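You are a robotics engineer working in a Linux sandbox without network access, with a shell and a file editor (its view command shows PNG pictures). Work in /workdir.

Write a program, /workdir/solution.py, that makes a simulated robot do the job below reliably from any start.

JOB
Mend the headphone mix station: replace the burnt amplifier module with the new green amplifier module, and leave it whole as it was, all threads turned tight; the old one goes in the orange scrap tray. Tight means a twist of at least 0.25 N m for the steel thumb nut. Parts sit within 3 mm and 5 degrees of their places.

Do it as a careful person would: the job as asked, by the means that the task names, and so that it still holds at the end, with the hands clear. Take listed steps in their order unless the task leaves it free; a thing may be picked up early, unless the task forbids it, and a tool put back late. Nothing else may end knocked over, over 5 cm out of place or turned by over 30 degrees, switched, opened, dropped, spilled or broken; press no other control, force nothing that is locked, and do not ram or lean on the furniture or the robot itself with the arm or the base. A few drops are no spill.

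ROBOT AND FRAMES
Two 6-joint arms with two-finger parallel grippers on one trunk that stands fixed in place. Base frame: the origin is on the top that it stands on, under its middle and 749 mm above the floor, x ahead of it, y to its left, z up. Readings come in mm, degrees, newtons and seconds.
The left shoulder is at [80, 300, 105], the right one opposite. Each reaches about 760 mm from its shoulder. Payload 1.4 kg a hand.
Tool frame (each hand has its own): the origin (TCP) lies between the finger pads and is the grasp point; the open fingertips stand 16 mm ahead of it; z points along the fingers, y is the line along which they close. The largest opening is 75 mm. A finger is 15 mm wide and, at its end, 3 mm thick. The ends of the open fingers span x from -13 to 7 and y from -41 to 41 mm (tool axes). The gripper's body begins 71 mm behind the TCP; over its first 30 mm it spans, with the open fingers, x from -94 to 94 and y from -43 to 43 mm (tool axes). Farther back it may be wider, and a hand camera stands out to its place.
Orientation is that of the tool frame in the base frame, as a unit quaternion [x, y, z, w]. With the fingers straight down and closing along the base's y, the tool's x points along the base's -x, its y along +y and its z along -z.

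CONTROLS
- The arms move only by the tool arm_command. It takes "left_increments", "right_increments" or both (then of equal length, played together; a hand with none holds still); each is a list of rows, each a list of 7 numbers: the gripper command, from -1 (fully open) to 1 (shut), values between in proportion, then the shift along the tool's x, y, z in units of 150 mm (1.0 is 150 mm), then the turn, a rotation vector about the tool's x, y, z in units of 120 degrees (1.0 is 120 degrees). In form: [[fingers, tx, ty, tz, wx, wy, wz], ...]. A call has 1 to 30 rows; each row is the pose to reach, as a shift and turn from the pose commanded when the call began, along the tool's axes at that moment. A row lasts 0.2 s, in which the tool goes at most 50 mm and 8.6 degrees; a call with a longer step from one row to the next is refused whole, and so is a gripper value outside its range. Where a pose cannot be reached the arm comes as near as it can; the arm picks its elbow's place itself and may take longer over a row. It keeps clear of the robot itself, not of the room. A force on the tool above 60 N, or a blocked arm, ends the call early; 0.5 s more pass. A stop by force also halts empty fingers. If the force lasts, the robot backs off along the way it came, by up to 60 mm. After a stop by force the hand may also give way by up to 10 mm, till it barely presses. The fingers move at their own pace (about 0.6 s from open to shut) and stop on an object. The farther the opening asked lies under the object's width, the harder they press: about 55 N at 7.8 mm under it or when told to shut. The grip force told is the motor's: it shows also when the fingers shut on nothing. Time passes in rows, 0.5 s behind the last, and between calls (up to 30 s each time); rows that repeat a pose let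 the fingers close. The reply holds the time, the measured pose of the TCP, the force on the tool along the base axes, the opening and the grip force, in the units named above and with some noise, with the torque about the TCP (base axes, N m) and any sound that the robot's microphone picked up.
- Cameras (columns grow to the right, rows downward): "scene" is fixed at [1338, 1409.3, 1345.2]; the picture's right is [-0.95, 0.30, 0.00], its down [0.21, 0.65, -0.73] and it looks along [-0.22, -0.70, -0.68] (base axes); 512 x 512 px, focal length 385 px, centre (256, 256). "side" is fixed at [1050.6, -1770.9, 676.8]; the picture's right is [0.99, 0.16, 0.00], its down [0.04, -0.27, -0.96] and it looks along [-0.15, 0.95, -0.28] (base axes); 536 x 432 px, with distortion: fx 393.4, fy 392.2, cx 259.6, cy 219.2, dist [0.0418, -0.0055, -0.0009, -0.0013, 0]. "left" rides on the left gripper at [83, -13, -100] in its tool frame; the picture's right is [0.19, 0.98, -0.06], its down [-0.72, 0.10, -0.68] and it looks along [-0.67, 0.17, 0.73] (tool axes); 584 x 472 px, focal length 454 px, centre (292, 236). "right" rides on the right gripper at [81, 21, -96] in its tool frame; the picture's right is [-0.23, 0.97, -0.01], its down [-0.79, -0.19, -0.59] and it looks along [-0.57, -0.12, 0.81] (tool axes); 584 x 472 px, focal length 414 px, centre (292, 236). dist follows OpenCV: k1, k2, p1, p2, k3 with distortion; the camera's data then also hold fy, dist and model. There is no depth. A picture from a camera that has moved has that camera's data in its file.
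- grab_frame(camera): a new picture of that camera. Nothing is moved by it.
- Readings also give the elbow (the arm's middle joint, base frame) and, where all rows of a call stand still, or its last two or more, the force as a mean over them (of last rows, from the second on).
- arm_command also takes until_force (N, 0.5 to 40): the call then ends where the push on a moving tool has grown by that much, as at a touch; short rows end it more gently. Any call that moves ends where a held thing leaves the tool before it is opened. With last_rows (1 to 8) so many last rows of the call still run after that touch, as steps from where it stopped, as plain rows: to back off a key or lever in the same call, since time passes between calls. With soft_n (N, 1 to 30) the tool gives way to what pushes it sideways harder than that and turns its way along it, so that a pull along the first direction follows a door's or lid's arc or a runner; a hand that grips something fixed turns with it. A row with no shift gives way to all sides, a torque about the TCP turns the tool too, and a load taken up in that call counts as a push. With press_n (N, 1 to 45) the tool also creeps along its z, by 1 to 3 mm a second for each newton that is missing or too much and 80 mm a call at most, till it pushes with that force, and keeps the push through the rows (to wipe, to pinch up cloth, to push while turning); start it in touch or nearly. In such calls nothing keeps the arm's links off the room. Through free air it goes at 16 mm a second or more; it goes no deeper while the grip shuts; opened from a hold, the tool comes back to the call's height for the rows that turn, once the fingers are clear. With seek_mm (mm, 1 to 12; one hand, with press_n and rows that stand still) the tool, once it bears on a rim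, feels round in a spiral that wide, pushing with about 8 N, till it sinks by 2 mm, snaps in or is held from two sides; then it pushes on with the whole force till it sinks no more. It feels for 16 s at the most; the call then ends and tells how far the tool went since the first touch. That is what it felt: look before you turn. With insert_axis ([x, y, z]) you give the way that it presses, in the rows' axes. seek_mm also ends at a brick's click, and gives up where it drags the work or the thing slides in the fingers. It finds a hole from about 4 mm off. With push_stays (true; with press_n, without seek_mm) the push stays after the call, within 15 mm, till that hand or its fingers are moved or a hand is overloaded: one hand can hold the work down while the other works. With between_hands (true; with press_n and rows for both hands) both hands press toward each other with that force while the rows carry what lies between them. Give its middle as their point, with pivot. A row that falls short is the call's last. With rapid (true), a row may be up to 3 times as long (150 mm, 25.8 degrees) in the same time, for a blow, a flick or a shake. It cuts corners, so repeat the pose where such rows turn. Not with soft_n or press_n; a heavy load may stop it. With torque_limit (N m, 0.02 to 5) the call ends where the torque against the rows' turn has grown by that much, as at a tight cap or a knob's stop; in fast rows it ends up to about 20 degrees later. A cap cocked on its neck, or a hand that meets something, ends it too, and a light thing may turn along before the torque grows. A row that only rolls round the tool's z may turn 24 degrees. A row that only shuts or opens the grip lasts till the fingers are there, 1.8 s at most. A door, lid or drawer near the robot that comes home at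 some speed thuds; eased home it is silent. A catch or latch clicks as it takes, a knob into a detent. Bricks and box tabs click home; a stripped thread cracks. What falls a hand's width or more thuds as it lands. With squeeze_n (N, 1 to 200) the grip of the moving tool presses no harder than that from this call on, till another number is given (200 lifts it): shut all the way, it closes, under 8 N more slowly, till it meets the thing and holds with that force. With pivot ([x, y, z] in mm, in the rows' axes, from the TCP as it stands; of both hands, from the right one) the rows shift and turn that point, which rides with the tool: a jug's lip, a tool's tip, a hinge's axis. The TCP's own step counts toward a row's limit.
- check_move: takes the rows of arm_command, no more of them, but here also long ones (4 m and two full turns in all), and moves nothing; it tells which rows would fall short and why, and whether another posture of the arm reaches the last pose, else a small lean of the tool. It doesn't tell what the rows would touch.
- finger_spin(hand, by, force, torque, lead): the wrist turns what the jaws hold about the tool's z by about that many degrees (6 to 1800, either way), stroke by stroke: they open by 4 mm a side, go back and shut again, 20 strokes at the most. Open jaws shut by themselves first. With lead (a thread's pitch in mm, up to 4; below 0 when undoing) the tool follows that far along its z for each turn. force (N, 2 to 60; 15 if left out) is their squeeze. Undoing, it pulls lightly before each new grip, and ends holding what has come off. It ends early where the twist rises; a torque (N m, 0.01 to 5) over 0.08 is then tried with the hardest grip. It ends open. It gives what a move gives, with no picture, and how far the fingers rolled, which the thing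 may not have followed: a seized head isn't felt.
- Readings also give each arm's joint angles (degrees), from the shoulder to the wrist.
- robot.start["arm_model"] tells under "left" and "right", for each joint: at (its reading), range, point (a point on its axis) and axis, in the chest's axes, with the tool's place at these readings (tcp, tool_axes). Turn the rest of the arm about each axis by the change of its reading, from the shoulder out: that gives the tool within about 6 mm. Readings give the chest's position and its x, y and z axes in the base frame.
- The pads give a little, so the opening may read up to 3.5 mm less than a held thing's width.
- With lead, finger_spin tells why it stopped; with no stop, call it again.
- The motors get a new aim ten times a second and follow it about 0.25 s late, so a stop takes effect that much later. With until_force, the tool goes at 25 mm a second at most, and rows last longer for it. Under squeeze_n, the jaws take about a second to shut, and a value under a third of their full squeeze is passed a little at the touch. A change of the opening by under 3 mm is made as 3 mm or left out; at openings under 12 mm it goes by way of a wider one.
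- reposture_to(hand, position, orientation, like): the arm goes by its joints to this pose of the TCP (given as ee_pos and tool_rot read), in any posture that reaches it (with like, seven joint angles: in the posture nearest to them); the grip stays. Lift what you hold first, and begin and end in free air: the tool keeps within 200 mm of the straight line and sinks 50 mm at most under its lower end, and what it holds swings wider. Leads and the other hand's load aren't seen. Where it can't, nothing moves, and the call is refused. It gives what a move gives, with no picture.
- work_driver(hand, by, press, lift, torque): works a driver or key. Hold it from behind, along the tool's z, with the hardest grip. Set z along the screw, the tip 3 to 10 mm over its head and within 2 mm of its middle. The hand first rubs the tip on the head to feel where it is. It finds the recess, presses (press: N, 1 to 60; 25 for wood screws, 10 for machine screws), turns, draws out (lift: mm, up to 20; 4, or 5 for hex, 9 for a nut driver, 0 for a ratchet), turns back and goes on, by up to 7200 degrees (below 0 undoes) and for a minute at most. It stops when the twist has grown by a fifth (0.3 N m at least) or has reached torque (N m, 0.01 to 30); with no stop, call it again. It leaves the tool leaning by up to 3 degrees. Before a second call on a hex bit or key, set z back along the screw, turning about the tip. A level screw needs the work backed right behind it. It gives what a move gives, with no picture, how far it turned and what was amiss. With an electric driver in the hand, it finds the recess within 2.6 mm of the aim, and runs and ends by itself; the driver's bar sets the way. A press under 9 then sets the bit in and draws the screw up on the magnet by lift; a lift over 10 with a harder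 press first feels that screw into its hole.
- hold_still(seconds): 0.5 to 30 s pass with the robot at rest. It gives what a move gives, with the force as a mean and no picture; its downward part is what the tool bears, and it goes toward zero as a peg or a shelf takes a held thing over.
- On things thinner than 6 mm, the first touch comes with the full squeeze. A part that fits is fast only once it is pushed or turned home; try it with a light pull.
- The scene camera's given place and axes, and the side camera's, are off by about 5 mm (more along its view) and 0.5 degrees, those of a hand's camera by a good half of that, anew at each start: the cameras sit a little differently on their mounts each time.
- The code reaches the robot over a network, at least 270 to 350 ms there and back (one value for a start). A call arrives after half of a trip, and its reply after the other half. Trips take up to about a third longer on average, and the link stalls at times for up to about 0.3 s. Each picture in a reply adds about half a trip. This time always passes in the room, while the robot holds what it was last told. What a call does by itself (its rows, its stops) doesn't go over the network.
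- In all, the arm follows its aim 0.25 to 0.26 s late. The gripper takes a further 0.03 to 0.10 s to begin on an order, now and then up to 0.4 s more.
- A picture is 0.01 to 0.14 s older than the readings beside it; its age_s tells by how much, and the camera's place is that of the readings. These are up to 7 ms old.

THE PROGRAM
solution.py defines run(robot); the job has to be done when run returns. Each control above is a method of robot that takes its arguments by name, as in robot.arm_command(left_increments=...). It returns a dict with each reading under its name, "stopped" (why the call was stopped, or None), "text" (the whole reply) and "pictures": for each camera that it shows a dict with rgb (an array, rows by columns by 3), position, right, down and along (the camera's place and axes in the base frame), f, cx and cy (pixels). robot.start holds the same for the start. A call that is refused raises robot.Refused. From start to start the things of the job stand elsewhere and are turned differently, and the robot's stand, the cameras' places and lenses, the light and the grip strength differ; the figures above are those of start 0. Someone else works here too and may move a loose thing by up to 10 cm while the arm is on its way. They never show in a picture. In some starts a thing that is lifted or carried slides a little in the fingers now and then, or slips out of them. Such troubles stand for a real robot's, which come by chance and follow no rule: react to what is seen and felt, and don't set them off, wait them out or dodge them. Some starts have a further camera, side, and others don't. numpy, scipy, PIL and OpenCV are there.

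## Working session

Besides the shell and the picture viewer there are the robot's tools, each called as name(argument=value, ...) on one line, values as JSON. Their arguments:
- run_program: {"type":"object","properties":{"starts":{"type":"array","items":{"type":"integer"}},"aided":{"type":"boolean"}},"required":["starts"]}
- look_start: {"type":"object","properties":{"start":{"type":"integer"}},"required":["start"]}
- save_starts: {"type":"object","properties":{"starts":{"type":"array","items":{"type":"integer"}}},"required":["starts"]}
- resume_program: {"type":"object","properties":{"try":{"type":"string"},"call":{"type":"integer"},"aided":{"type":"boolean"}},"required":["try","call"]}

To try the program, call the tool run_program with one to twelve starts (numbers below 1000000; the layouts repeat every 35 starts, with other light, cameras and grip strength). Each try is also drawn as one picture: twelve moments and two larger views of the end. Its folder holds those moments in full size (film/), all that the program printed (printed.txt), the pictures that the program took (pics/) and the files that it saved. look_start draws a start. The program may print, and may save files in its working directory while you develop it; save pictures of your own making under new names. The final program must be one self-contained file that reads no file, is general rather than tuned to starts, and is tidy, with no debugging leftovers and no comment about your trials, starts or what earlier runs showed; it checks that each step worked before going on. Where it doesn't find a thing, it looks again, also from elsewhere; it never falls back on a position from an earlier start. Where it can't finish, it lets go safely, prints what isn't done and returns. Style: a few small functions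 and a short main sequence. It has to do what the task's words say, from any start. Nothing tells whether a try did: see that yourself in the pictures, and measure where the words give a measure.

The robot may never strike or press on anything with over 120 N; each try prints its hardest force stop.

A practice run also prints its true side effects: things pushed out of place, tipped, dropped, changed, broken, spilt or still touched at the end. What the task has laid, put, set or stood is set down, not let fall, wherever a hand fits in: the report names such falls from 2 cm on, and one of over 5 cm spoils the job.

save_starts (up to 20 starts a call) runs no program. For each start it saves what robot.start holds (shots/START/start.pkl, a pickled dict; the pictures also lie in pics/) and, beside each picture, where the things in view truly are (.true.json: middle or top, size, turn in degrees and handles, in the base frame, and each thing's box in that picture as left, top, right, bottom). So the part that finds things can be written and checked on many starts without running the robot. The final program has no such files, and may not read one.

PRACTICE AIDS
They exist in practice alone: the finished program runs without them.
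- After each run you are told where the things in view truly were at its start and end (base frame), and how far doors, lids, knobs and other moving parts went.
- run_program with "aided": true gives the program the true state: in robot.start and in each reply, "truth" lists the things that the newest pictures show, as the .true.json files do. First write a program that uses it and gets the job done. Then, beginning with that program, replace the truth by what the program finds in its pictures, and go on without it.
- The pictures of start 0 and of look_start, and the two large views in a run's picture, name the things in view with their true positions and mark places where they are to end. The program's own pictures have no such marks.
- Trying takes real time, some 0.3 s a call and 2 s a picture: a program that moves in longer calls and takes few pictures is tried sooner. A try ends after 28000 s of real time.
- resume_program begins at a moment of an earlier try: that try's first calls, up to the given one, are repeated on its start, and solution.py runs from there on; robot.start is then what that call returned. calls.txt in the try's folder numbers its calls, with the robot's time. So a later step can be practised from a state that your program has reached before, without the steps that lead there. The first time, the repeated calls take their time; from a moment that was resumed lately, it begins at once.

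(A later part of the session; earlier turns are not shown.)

run_program(starts=[356,357,358,359,360,361,362,363])

```text
start 356: the program ran to its end; ended at 1968 s after 1062 calls; force stops 0; side effects: none; picture: runs/063_start356/film.png
truly, at the start (base frame, mm): mix station case middle [236.0, -84.0, 22.0], turned 125.0 degrees; mix station faceplate middle [236.0, -84.0, 44.0], turned 125.0 degrees; green amplifier module middle [381.0, 285.0, 14.0], turned 14.0 degrees; steel thumb nut middle [257.0, -174.0, 43.0], turned 125.0 degrees; steel thumb nut middle [159.0, -33.0, 43.0], turned 125.0 degrees; red level knob middle [310.0, -135.0, 48.0], turned 125.0 degrees; yellow level knob middle [286.0, -100.0, 48.0], turned 125.0 degrees; green level knob middle [262.0, -66.0, 48.0], turned 125.0 degrees; blue level knob middle [238.0, -31.0, 48.0], turned 125.0 degrees; white level knob middle [214.0, 3.0, 48.0], turned 125.0 degrees; orange scrap tray top [227.0, 240.0, 6.0], turned 89.0 degrees; grey spares board middle [282.0, 259.0, 1.0], turned 98.0 degrees; orange scrap tray middle [227.0, 240.0, 13.0], turned 89.0 degrees; yellow kids t-shirt middle [36.0, 535.0, 24.0], its own corners (two of the hem, then the upper outer ends) [[115.0, 538.0, -6.0], [43.0, 531.0, -6.0], [-10.0, 635.0, -6.0], [89.0, 457.0, -6.0]], the middle of its top edge [-47.0, 560.0, -3.0], 20% lying open; pink polishing cloth middle [78.0, -588.0, 11.0], its own corners [[85.0, -700.0, -6.0], [70.0, -606.0, -7.0], [-10.0, -527.0, -7.0], [176.0, -576.0, -7.0]], 32% lying open
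truly, at the end (base frame, mm): mix station case middle [236.0, -85.0, 22.0], turned 126.0 degrees; mix station faceplate middle [236.0, -87.0, 44.0], turned 125.0 degrees; green amplifier module middle [216.0, -100.0, 18.0], turned 125.0 degrees; steel thumb nut middle [258.0, -175.0, 43.0], turned -73.0 degrees; steel thumb nut middle [158.0, -35.0, 43.0], turned 158.0 degrees; red level knob middle [310.0, -135.0, 48.0], turned 125.0 degrees; yellow level knob middle [286.0, -101.0, 48.0], turned 125.0 degrees; green level knob middle [262.0, -67.0, 48.0], turned 125.0 degrees; blue level knob middle [237.0, -33.0, 48.0], turned 126.0 degrees; white level knob middle [213.0, 2.0, 48.0], turned 125.0 degrees; burnt amplifier module middle [226.0, 240.0, 18.0], turned -120.0 degrees; orange scrap tray top [227.0, 240.0, 6.0], turned 89.0 degrees; orange scrap tray middle [227.0, 240.0, 13.0], turned 89.0 degrees; grey spares board middle [282.0, 259.0, 1.0], turned 98.0 degrees; yellow kids t-shirt middle [36.0, 535.0, 24.0], its own corners (two of the hem, then the upper outer ends) [[115.0, 538.0, -6.0], [43.0, 531.0, -6.0], [-10.0, 635.0, -6.0], [89.0, 457.0, -6.0]], the middle of its top edge [-47.0, 560.0, -3.0], 20% lying open; pink polishing cloth middle [78.0, -588.0, 11.0], its own corners [[85.0, -700.0, -6.0], [70.0, -606.0, -7.0], [-10.0, -527.0, -7.0], [176.0, -576.0, -7.0]], 32% lying open
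The station is mended.

start 357: the program ran to its end; ended at 2111 s after 1094 calls; force stops 0; side effects: none; picture: runs/063_start357/film.png
truly, at the start (base frame, mm): mix station case middle [234.0, -207.0, 25.0], turned -100.0 degrees; mix station faceplate middle [234.0, -207.0, 47.0], turned -100.0 degrees; green amplifier module middle [98.0, -580.0, 8.0], turned -177.0 degrees; steel thumb nut middle [253.0, -297.0, 46.0], turned -100.0 degrees; red level knob middle [216.0, -119.0, 51.0], turned -100.0 degrees; yellow level knob middle [209.0, -160.0, 51.0], turned -100.0 degrees; green level knob middle [202.0, -201.0, 51.0], turned -100.0 degrees; blue level knob middle [195.0, -243.0, 51.0], turned -100.0 degrees; white level knob middle [188.0, -284.0, 51.0], turned -100.0 degrees; orange scrap tray top [215.0, -442.0, 9.0], turned 56.0 degrees; pink polishing cloth middle [261.0, 337.0, 14.0], its own corners [[239.0, 446.0, -3.0], [266.0, 355.0, -3.0], [357.0, 289.0, -3.0], [166.0, 311.0, -3.0]], 32% lying open; care kit leaflet middle [605.0, 259.0, 231.0], turned -83.0 degrees; orange scrap tray middle [215.0, -442.0, 16.0], turned 56.0 degrees; mix station leaflet middle [662.0, -196.0, 231.0], turned -84.0 degrees; grey spares board middle [170.0, -486.0, 4.0], turned -88.0 degrees
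truly, at the end (base frame, mm): mix station case middle [235.0, -206.0, 25.0], turned -100.0 degrees; mix station faceplate middle [235.0, -206.0, 47.0], turned -100.0 degrees; green amplifier module middle [259.0, -210.0, 21.0], turned -100.0 degrees; steel thumb nut middle [284.0, -127.0, 46.0], turned 33.0 degrees; steel thumb nut middle [254.0, -296.0, 46.0], turned 9.0 degrees; red level knob middle [218.0, -118.0, 51.0], turned -100.0 degrees; yellow level knob middle [211.0, -159.0, 51.0], turned -99.0 degrees; green level knob middle [204.0, -200.0, 51.0], turned -99.0 degrees; blue level knob middle [196.0, -242.0, 51.0], turned -100.0 degrees; white level knob middle [189.0, -283.0, 51.0], turned -100.0 degrees; burnt amplifier module middle [217.0, -443.0, 21.0], turned -63.0 degrees; orange scrap tray top [215.0, -442.0, 9.0], turned 56.0 degrees; pink polishing cloth middle [261.0, 337.0, 14.0], its own corners [[239.0, 446.0, -3.0], [266.0, 355.0, -3.0], [357.0, 289.0, -3.0], [166.0, 311.0, -3.0]], 32% lying open; orange scrap tray middle [215.0, -442.0, 16.0], turned 56.0 degrees; grey spares board middle [170.0, -486.0, 4.0], turned -88.0 degrees; care kit leaflet middle [605.0, 259.0, 231.0], turned -83.0 degrees
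The station is mended.

start 358: the program ran to its end; ended at 1969 s after 1105 calls; force stops 0; side effects: none; picture: runs/063_start358/film.png
truly, at the start (base frame, mm): mix station case middle [289.0, -7.0, 23.0], turned 113.0 degrees; mix station faceplate middle [289.0, -7.0, 46.0], turned 113.0 degrees; green amplifier module middle [432.0, 218.0, 15.0], turned 58.0 degrees; steel thumb nut middle [291.0, -99.0, 45.0], turned 113.0 degrees; steel thumb nut middle [224.0, 59.0, 45.0], turned 113.0 degrees; red level knob middle [351.0, -72.0, 50.0], turned 113.0 degrees; yellow level knob middle [335.0, -33.0, 50.0], turned 113.0 degrees; green level knob middle [318.0, 6.0, 50.0], turned 113.0 degrees; blue level knob middle [302.0, 44.0, 50.0], turned 113.0 degrees; white level knob middle [286.0, 83.0, 50.0], turned 113.0 degrees; orange scrap tray top [274.0, 225.0, 7.0], turned 12.0 degrees; grey spares board middle [327.0, 235.0, 2.0], turned 86.0 degrees; orange scrap tray middle [274.0, 225.0, 14.0], turned 12.0 degrees; white fan box inner wall middle [372.0, 270.0, -171.0], turned to 0.0 degrees (shut 90.0, open 0.0); pink polishing cloth middle [191.0, -579.0, 13.0], its own corners [[207.0, -690.0, -4.0], [185.0, -597.0, -5.0], [98.0, -526.0, -5.0], [287.0, -558.0, -5.0]], 32% lying open; blue album cassette middle [343.0, -275.0, -269.0], turned -176.0 degrees
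truly, at the end (base frame, mm): mix station case middle [288.0, -6.0, 23.0], turned 113.0 degrees; mix station faceplate middle [287.0, -7.0, 46.0], turned 113.0 degrees; green amplifier module middle [266.0, -15.0, 20.0], turned 113.0 degrees; steel thumb nut middle [290.0, -99.0, 45.0], turned -147.0 degrees; red level knob middle [350.0, -72.0, 50.0], turned 112.0 degrees; yellow level knob middle [334.0, -33.0, 50.0], turned 112.0 degrees; green level knob middle [318.0, 6.0, 50.0], turned 113.0 degrees; blue level knob middle [302.0, 45.0, 50.0], turned 112.0 degrees; white level knob middle [285.0, 83.0, 50.0], turned 113.0 degrees; burnt amplifier module middle [274.0, 227.0, 19.0], turned 161.0 degrees; orange scrap tray top [276.0, 227.0, 7.0], turned 12.0 degrees; orange scrap tray middle [276.0, 227.0, 14.0], turned 12.0 degrees; grey spares board middle [327.0, 235.0, 2.0], turned 86.0 degrees; pink polishing cloth middle [191.0, -579.0, 13.0], its own corners [[207.0, -690.0, -4.0], [185.0, -597.0, -5.0], [98.0, -526.0, -5.0], [287.0, -558.0, -5.0]], 32% lying open; yellow kids t-shirt middle [52.0, 537.0, 26.0], its own corners (two of the hem, then the upper outer ends) [[131.0, 546.0, -4.0], [59.0, 533.0, -4.0], [-3.0, 632.0, -5.0], [111.0, 463.0, -5.0]], the middle of its top edge [-33.0, 554.0, -1.0], 20% lying open; white fan box inner wall middle [372.0, 270.0, -171.0], turned to 0.0 degrees (shut 90.0, open 0.0)
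truly, parts that move: white fan box inner wall turns from 90 (shut) to 0 (open) degrees: 0 at the start, 0 to 0 on the way, 0 at the end
The station is mended.

start 359: the program ran to its end; ended at 1973 s after 1063 calls; force stops 0; side effects: none; picture: runs/063_start359/film.png
truly, at the start (base frame, mm): mix station case middle [279.0, -213.0, 22.0], turned -74.0 degrees; mix station faceplate middle [279.0, -213.0, 44.0], turned -74.0 degrees; green amplifier module middle [37.0, -467.0, 13.0], turned 90.0 degrees; steel thumb nut middle [288.0, -121.0, 43.0], turned -74.0 degrees; steel thumb nut middle [336.0, -286.0, 43.0], turned -74.0 degrees; red level knob middle [225.0, -141.0, 48.0], turned -74.0 degrees; yellow level knob middle [237.0, -181.0, 48.0], turned -74.0 degrees; green level knob middle [248.0, -222.0, 48.0], turned -74.0 degrees; blue level knob middle [260.0, -262.0, 48.0], turned -74.0 degrees; white level knob middle [272.0, -302.0, 48.0], turned -74.0 degrees; orange scrap tray top [172.0, -488.0, 6.0], turned -87.0 degrees; care kit leaflet middle [581.0, 270.0, 227.0], turned -85.0 degrees; pink polishing cloth middle [239.0, 356.0, 11.0], its own corners [[219.0, 466.0, -6.0], [244.0, 374.0, -7.0], [333.0, 306.0, -7.0], [143.0, 333.0, -7.0]], 32% lying open; mix station leaflet middle [621.0, -178.0, 227.0], turned -85.0 degrees; orange scrap tray middle [172.0, -488.0, 13.0], turned -87.0 degrees; grey spares board middle [130.0, -492.0, 1.0], turned -86.0 degrees
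truly, at the end (base frame, mm): mix station case middle [281.0, -212.0, 22.0], turned -74.0 degrees; mix station faceplate middle [281.0, -212.0, 44.0], turned -74.0 degrees; green amplifier module middle [304.0, -205.0, 18.0], turned -74.0 degrees; steel thumb nut middle [289.0, -120.0, 43.0], turned -2.0 degrees; steel thumb nut middle [337.0, -285.0, 43.0], turned 57.0 degrees; red level knob middle [226.0, -140.0, 48.0], turned -74.0 degrees; yellow level knob middle [238.0, -181.0, 48.0], turned -73.0 degrees; green level knob middle [250.0, -221.0, 48.0], turned -75.0 degrees; blue level knob middle [262.0, -261.0, 48.0], turned -74.0 degrees; white level knob middle [274.0, -302.0, 48.0], turned -74.0 degrees; burnt amplifier module middle [173.0, -489.0, 18.0], turned -87.0 degrees; orange scrap tray top [172.0, -488.0, 6.0], turned -87.0 degrees; pink polishing cloth middle [239.0, 356.0, 11.0], its own corners [[219.0, 466.0, -6.0], [244.0, 374.0, -7.0], [333.0, 306.0, -7.0], [143.0, 333.0, -7.0]], 32% lying open; orange scrap tray middle [172.0, -488.0, 13.0], turned -87.0 degrees; grey spares board middle [130.0, -492.0, 1.0], turned -86.0 degrees; care kit leaflet middle [581.0, 270.0, 227.0], turned -85.0 degrees
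The station is mended.

start 360: the program ran to its end; ended at 1938 s after 1115 calls; force stops 0; side effects: none; picture: runs/063_start360/film.png
truly, at the start (base frame, mm): mix station case middle [222.0, -127.0, 23.0], turned -61.0 degrees; mix station faceplate middle [222.0, -127.0, 45.0], turned -61.0 degrees; green amplifier module middle [140.0, -596.0, 15.0], turned -54.0 degrees; steel thumb nut middle [293.0, -186.0, 44.0], turned -61.0 degrees; red level knob middle [154.0, -68.0, 49.0], turned -61.0 degrees; white level knob middle [234.0, -216.0, 49.0], turned -61.0 degrees; orange scrap tray top [219.0, -557.0, 7.0], turned 93.0 degrees; pink polishing cloth middle [273.0, 338.0, 12.0], its own corners [[250.0, 448.0, -5.0], [278.0, 357.0, -5.0], [368.0, 291.0, -5.0], [177.0, 312.0, -5.0]], 32% lying open; care kit leaflet middle [617.0, 261.0, 228.0], turned -83.0 degrees; mix station leaflet middle [674.0, -177.0, 228.0], turned -82.0 degrees; orange scrap tray middle [219.0, -557.0, 14.0], turned 93.0 degrees; grey spares board middle [169.0, -543.0, 2.0], turned -88.0 degrees; white fan box left front ear middle [175.0, -405.0, -172.0], turned to -0.0 degrees (shut 90.0, open 0.0); white fan box front wall middle [190.0, -513.0, -172.0], turned to -0.0 degrees (shut 90.0, open 0.0); beige work board middle [276.0, -312.0, -309.0], turned -83.0 degrees
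truly, at the end (base frame, mm): mix station case middle [220.0, -126.0, 23.0], turned -61.0 degrees; mix station faceplate middle [220.0, -125.0, 45.0], turned -61.0 degrees; steel thumb nut middle [208.0, -34.0, 44.0], turned 163.0 degrees; steel thumb nut middle [291.0, -185.0, 44.0], turned 1.0 degrees; red level knob middle [151.0, -68.0, 49.0], turned -62.0 degrees; white level knob middle [232.0, -215.0, 49.0], turned -62.0 degrees; burnt amplifier module middle [219.0, -561.0, 19.0], turned -177.0 degrees; orange scrap tray top [219.0, -557.0, 7.0], turned 93.0 degrees; pink polishing cloth middle [273.0, 338.0, 12.0], its own corners [[250.0, 448.0, -5.0], [278.0, 357.0, -5.0], [368.0, 291.0, -5.0], [177.0, 312.0, -5.0]], 32% lying open; orange scrap tray middle [219.0, -557.0, 14.0], turned 93.0 degrees; grey spares board middle [169.0, -543.0, 2.0], turned -88.0 degrees; care kit leaflet middle [617.0, 261.0, 228.0], turned -83.0 degrees; white fan box left front ear middle [175.0, -405.0, -172.0], turned to -0.0 degrees (shut 90.0, open 0.0); white fan box front wall middle [190.0, -513.0, -172.0], turned to -0.0 degrees (shut 90.0, open 0.0); white fan box inner wall middle [139.0, -519.0, -172.0], turned to 0.0 degrees (shut 90.0, open 0.0); mix station leaflet middle [674.0, -177.0, 228.0], turned -82.0 degrees
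truly, parts that move: white fan box left front ear turns from 90 (shut) to 0 (open) degrees: -0 at the start, -0 to -0 on the way, -0 at the end; white fan box front wall turns from 90 (shut) to 0 (open) degrees: -0 at the start, -0 to -0 on the way, -0 at the end; white fan box inner wall turns from 90 (shut) to 0 (open) degrees: 0 at the start, 0 to 0 on the way, 0 at the end
The station is mended.

start 361: the program ran to its end; ended at 1828 s after 1012 calls; force stops 0; side effects: none; picture: runs/063_start361/film.png
truly, at the start (base frame, mm): mix station case middle [301.0, -166.0, 22.0], turned -136.0 degrees; mix station faceplate middle [301.0, -166.0, 45.0], turned -136.0 degrees; green amplifier module middle [107.0, -546.0, 14.0], turned -71.0 degrees; steel thumb nut middle [386.0, -131.0, 44.0], turned -136.0 degrees; steel thumb nut middle [262.0, -250.0, 44.0], turned -136.0 degrees; red level knob middle [339.0, -85.0, 49.0], turned -136.0 degrees; yellow level knob middle [309.0, -114.0, 49.0], turned -136.0 degrees; green level knob middle [278.0, -143.0, 49.0], turned -136.0 degrees; blue level knob middle [248.0, -172.0, 49.0], turned -136.0 degrees; white level knob middle [218.0, -201.0, 49.0], turned -136.0 degrees; orange scrap tray top [175.0, -571.0, 6.0], turned 90.0 degrees; pink polishing cloth middle [288.0, 274.0, 11.0], its own corners [[276.0, 385.0, -6.0], [294.0, 292.0, -6.0], [378.0, 217.0, -6.0], [190.0, 258.0, -6.0]], 32% lying open; mix station leaflet middle [629.0, -288.0, 228.0], turned -89.0 degrees; care kit leaflet middle [622.0, 162.0, 228.0], turned -89.0 degrees; orange scrap tray middle [175.0, -571.0, 13.0], turned 90.0 degrees; grey spares board middle [125.0, -571.0, 1.0], turned -90.0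 degrees
truly, at the end (base frame, mm): mix station case middle [302.0, -167.0, 22.0], turned -136.0 degrees; mix station faceplate middle [303.0, -166.0, 45.0], turned -136.0 degrees; green amplifier module middle [318.0, -184.0, 19.0], turned -136.0 degrees; steel thumb nut middle [387.0, -131.0, 44.0], turned 2.0 degrees; steel thumb nut middle [264.0, -251.0, 44.0], turned -65.0 degrees; red level knob middle [340.0, -85.0, 49.0], turned -136.0 degrees; yellow level knob middle [309.0, -114.0, 49.0], turned -137.0 degrees; green level knob middle [279.0, -144.0, 49.0], turned -137.0 degrees; blue level knob middle [249.0, -173.0, 49.0], turned -136.0 degrees; white level knob middle [219.0, -202.0, 49.0], turned -135.0 degrees; burnt amplifier module middle [176.0, -572.0, 18.0], turned -59.0 degrees; orange scrap tray top [175.0, -571.0, 6.0], turned 90.0 degrees; pink polishing cloth middle [288.0, 274.0, 11.0], its own corners [[276.0, 385.0, -6.0], [294.0, 292.0, -6.0], [378.0, 217.0, -6.0], [190.0, 258.0, -6.0]], 32% lying open; orange scrap tray middle [175.0, -571.0, 13.0], turned 90.0 degrees; grey spares board middle [125.0, -571.0, 1.0], turned -90.0 degrees; mix station leaflet middle [629.0, -288.0, 228.0], turned -89.0 degrees
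The station is mended.

start 362: the program ran to its end; ended at 2042 s after 1179 calls; force stops 0; side effects: none; picture: runs/063_start362/film.png
truly, at the start (base frame, mm): mix station case middle [353.0, 22.0, 25.0], turned 75.0 degrees; mix station faceplate middle [353.0, 22.0, 47.0], turned 75.0 degrees; green amplifier module middle [456.0, 248.0, 11.0], turned 176.0 degrees; steel thumb nut middle [297.0, -52.0, 46.0], turned 75.0 degrees; steel thumb nut middle [343.0, 114.0, 46.0], turned 75.0 degrees; red level knob middle [362.0, -68.0, 51.0], turned 75.0 degrees; yellow level knob middle [373.0, -27.0, 51.0], turned 75.0 degrees; green level knob middle [384.0, 13.0, 51.0], turned 75.0 degrees; blue level knob middle [395.0, 54.0, 51.0], turned 75.0 degrees; white level knob middle [406.0, 94.0, 51.0], turned 75.0 degrees; orange scrap tray top [277.0, 242.0, 9.0], turned 82.0 degrees; grey spares board middle [323.0, 243.0, 4.0], turned 82.0 degrees; orange scrap tray middle [277.0, 242.0, 16.0], turned 82.0 degrees; pink polishing cloth middle [125.0, -587.0, 14.0], its own corners [[133.0, -699.0, -3.0], [118.0, -605.0, -3.0], [36.0, -528.0, -3.0], [223.0, -574.0, -3.0]], 32% lying open; yellow kids t-shirt middle [65.0, 535.0, 28.0], its own corners (two of the hem, then the upper outer ends) [[145.0, 539.0, -3.0], [72.0, 531.0, -3.0], [17.0, 634.0, -3.0], [119.0, 458.0, -3.0]], the middle of its top edge [-18.0, 558.0, 1.0], 20% lying open
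truly, at the end (base frame, mm): mix station case middle [353.0, 22.0, 25.0], turned 74.0 degrees; mix station faceplate middle [354.0, 23.0, 47.0], turned 74.0 degrees; green amplifier module middle [330.0, 28.0, 21.0], turned 75.0 degrees; steel thumb nut middle [297.0, -51.0, 46.0], turned -79.0 degrees; steel thumb nut middle [344.0, 114.0, 46.0], turned -129.0 degrees; red level knob middle [361.0, -67.0, 51.0], turned 73.0 degrees; yellow level knob middle [373.0, -27.0, 51.0], turned 74.0 degrees; green level knob middle [384.0, 13.0, 51.0], turned 73.0 degrees; blue level knob middle [395.0, 54.0, 51.0], turned 74.0 degrees; white level knob middle [407.0, 94.0, 51.0], turned 74.0 degrees; burnt amplifier module middle [278.0, 242.0, 21.0], turned 143.0 degrees; orange scrap tray top [277.0, 242.0, 9.0], turned 82.0 degrees; orange scrap tray middle [277.0, 242.0, 16.0], turned 82.0 degrees; grey spares board middle [323.0, 243.0, 4.0], turned 82.0 degrees; yellow kids t-shirt middle [65.0, 535.0, 28.0], its own corners (two of the hem, then the upper outer ends) [[145.0, 539.0, -3.0], [72.0, 531.0, -3.0], [17.0, 634.0, -3.0], [119.0, 458.0, -3.0]], the middle of its top edge [-18.0, 558.0, 1.0], 20% lying open; pink polishing cloth middle [125.0, -587.0, 14.0], its own corners [[133.0, -699.0, -3.0], [118.0, -605.0, -3.0], [36.0, -528.0, -3.0], [223.0, -574.0, -3.0]], 32% lying open
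The station is mended.

start 363: the program ran to its end; ended at 1996 s after 1117 calls; force stops 0; side effects: none; picture: runs/063_start363/film.png
truly, at the start (base frame, mm): mix station case middle [169.0, 25.0, 22.0], turned 93.0 degrees; mix station faceplate middle [169.0, 25.0, 45.0], turned 93.0 degrees; green amplifier module middle [332.0, 313.0, 14.0], turned 40.0 degrees; steel thumb nut middle [140.0, -63.0, 44.0], turned 93.0 degrees; steel thumb nut middle [131.0, 109.0, 44.0], turned 93.0 degrees; red level knob middle [206.0, -58.0, 49.0], turned 93.0 degrees; yellow level knob middle [203.0, -16.0, 49.0], turned 93.0 degrees; green level knob middle [201.0, 26.0, 49.0], turned 93.0 degrees; blue level knob middle [199.0, 68.0, 49.0], turned 93.0 degrees; white level knob middle [197.0, 110.0, 49.0], turned 93.0 degrees; orange scrap tray top [255.0, 286.0, 6.0], turned 17.0 degrees; grey spares board middle [287.0, 277.0, 1.0], turned 69.0 degrees; orange scrap tray middle [255.0, 286.0, 13.0], turned 17.0 degrees
truly, at the end (base frame, mm): mix station case middle [169.0, 26.0, 22.0], turned 93.0 degrees; mix station faceplate middle [169.0, 26.0, 45.0], turned 93.0 degrees; green amplifier module middle [145.0, 24.0, 18.0], turned 93.0 degrees; steel thumb nut middle [139.0, -62.0, 44.0], turned 83.0 degrees; steel thumb nut middle [131.0, 110.0, 44.0], turned 127.0 degrees; red level knob middle [205.0, -57.0, 49.0], turned 93.0 degrees; yellow level knob middle [203.0, -15.0, 49.0], turned 92.0 degrees; green level knob middle [201.0, 27.0, 49.0], turned 93.0 degrees; blue level knob middle [199.0, 69.0, 49.0], turned 93.0 degrees; white level knob middle [197.0, 111.0, 49.0], turned 92.0 degrees; burnt amplifier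 module middle [256.0, 286.0, 18.0], turned -164.0 degrees; orange scrap tray top [255.0, 286.0, 6.0], turned 17.0 degrees; orange scrap tray middle [255.0, 286.0, 13.0], turned 17.0 degrees; grey spares board middle [287.0, 277.0, 1.0], turned 69.0 degrees; yellow kids t-shirt middle [34.0, 575.0, 25.0], its own corners (two of the hem, then the upper outer ends) [[113.0, 573.0, -6.0], [41.0, 570.0, -6.0], [-7.0, 677.0, -6.0], [82.0, 494.0, -6.0]], the middle of its top edge [-47.0, 604.0, -2.0], 20% lying open; pink polishing cloth middle [12.0, -549.0, 11.0], its own corners [[12.0, -661.0, -6.0], [3.0, -566.0, -6.0], [-73.0, -483.0, -6.0], [110.0, -542.0, -6.0]], 32% lying open
The station is mended.
```

```bash
cd /workdir && cat > lastpics.py <<'E'
import cv2,numpy as np,glob,sys
rows=[]
for r in sys.argv[1:]:
    fs=[f for f in sorted(glob.glob(f'runs/{r}/pics/*.png'),key=lambda f:int(f.split('/')[-1].split('_')[0])) if 'left' in f or 'right' in f]
    ims=[cv2.imread(f) for f in (fs[-14],fs[-6],fs[-1])]
    for i in ims:cv2.putText(i,r,(5,20),0,.7,(0,255,255),2)
    rows.append(np.hstack([cv2.resize(i,(500,404)) for i in ims]))
cv2.imwrite('v/m1.png',np.vstack(rows))
E
python lastpics.py 063_start358 063_start360
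```

```text
(no output)
```

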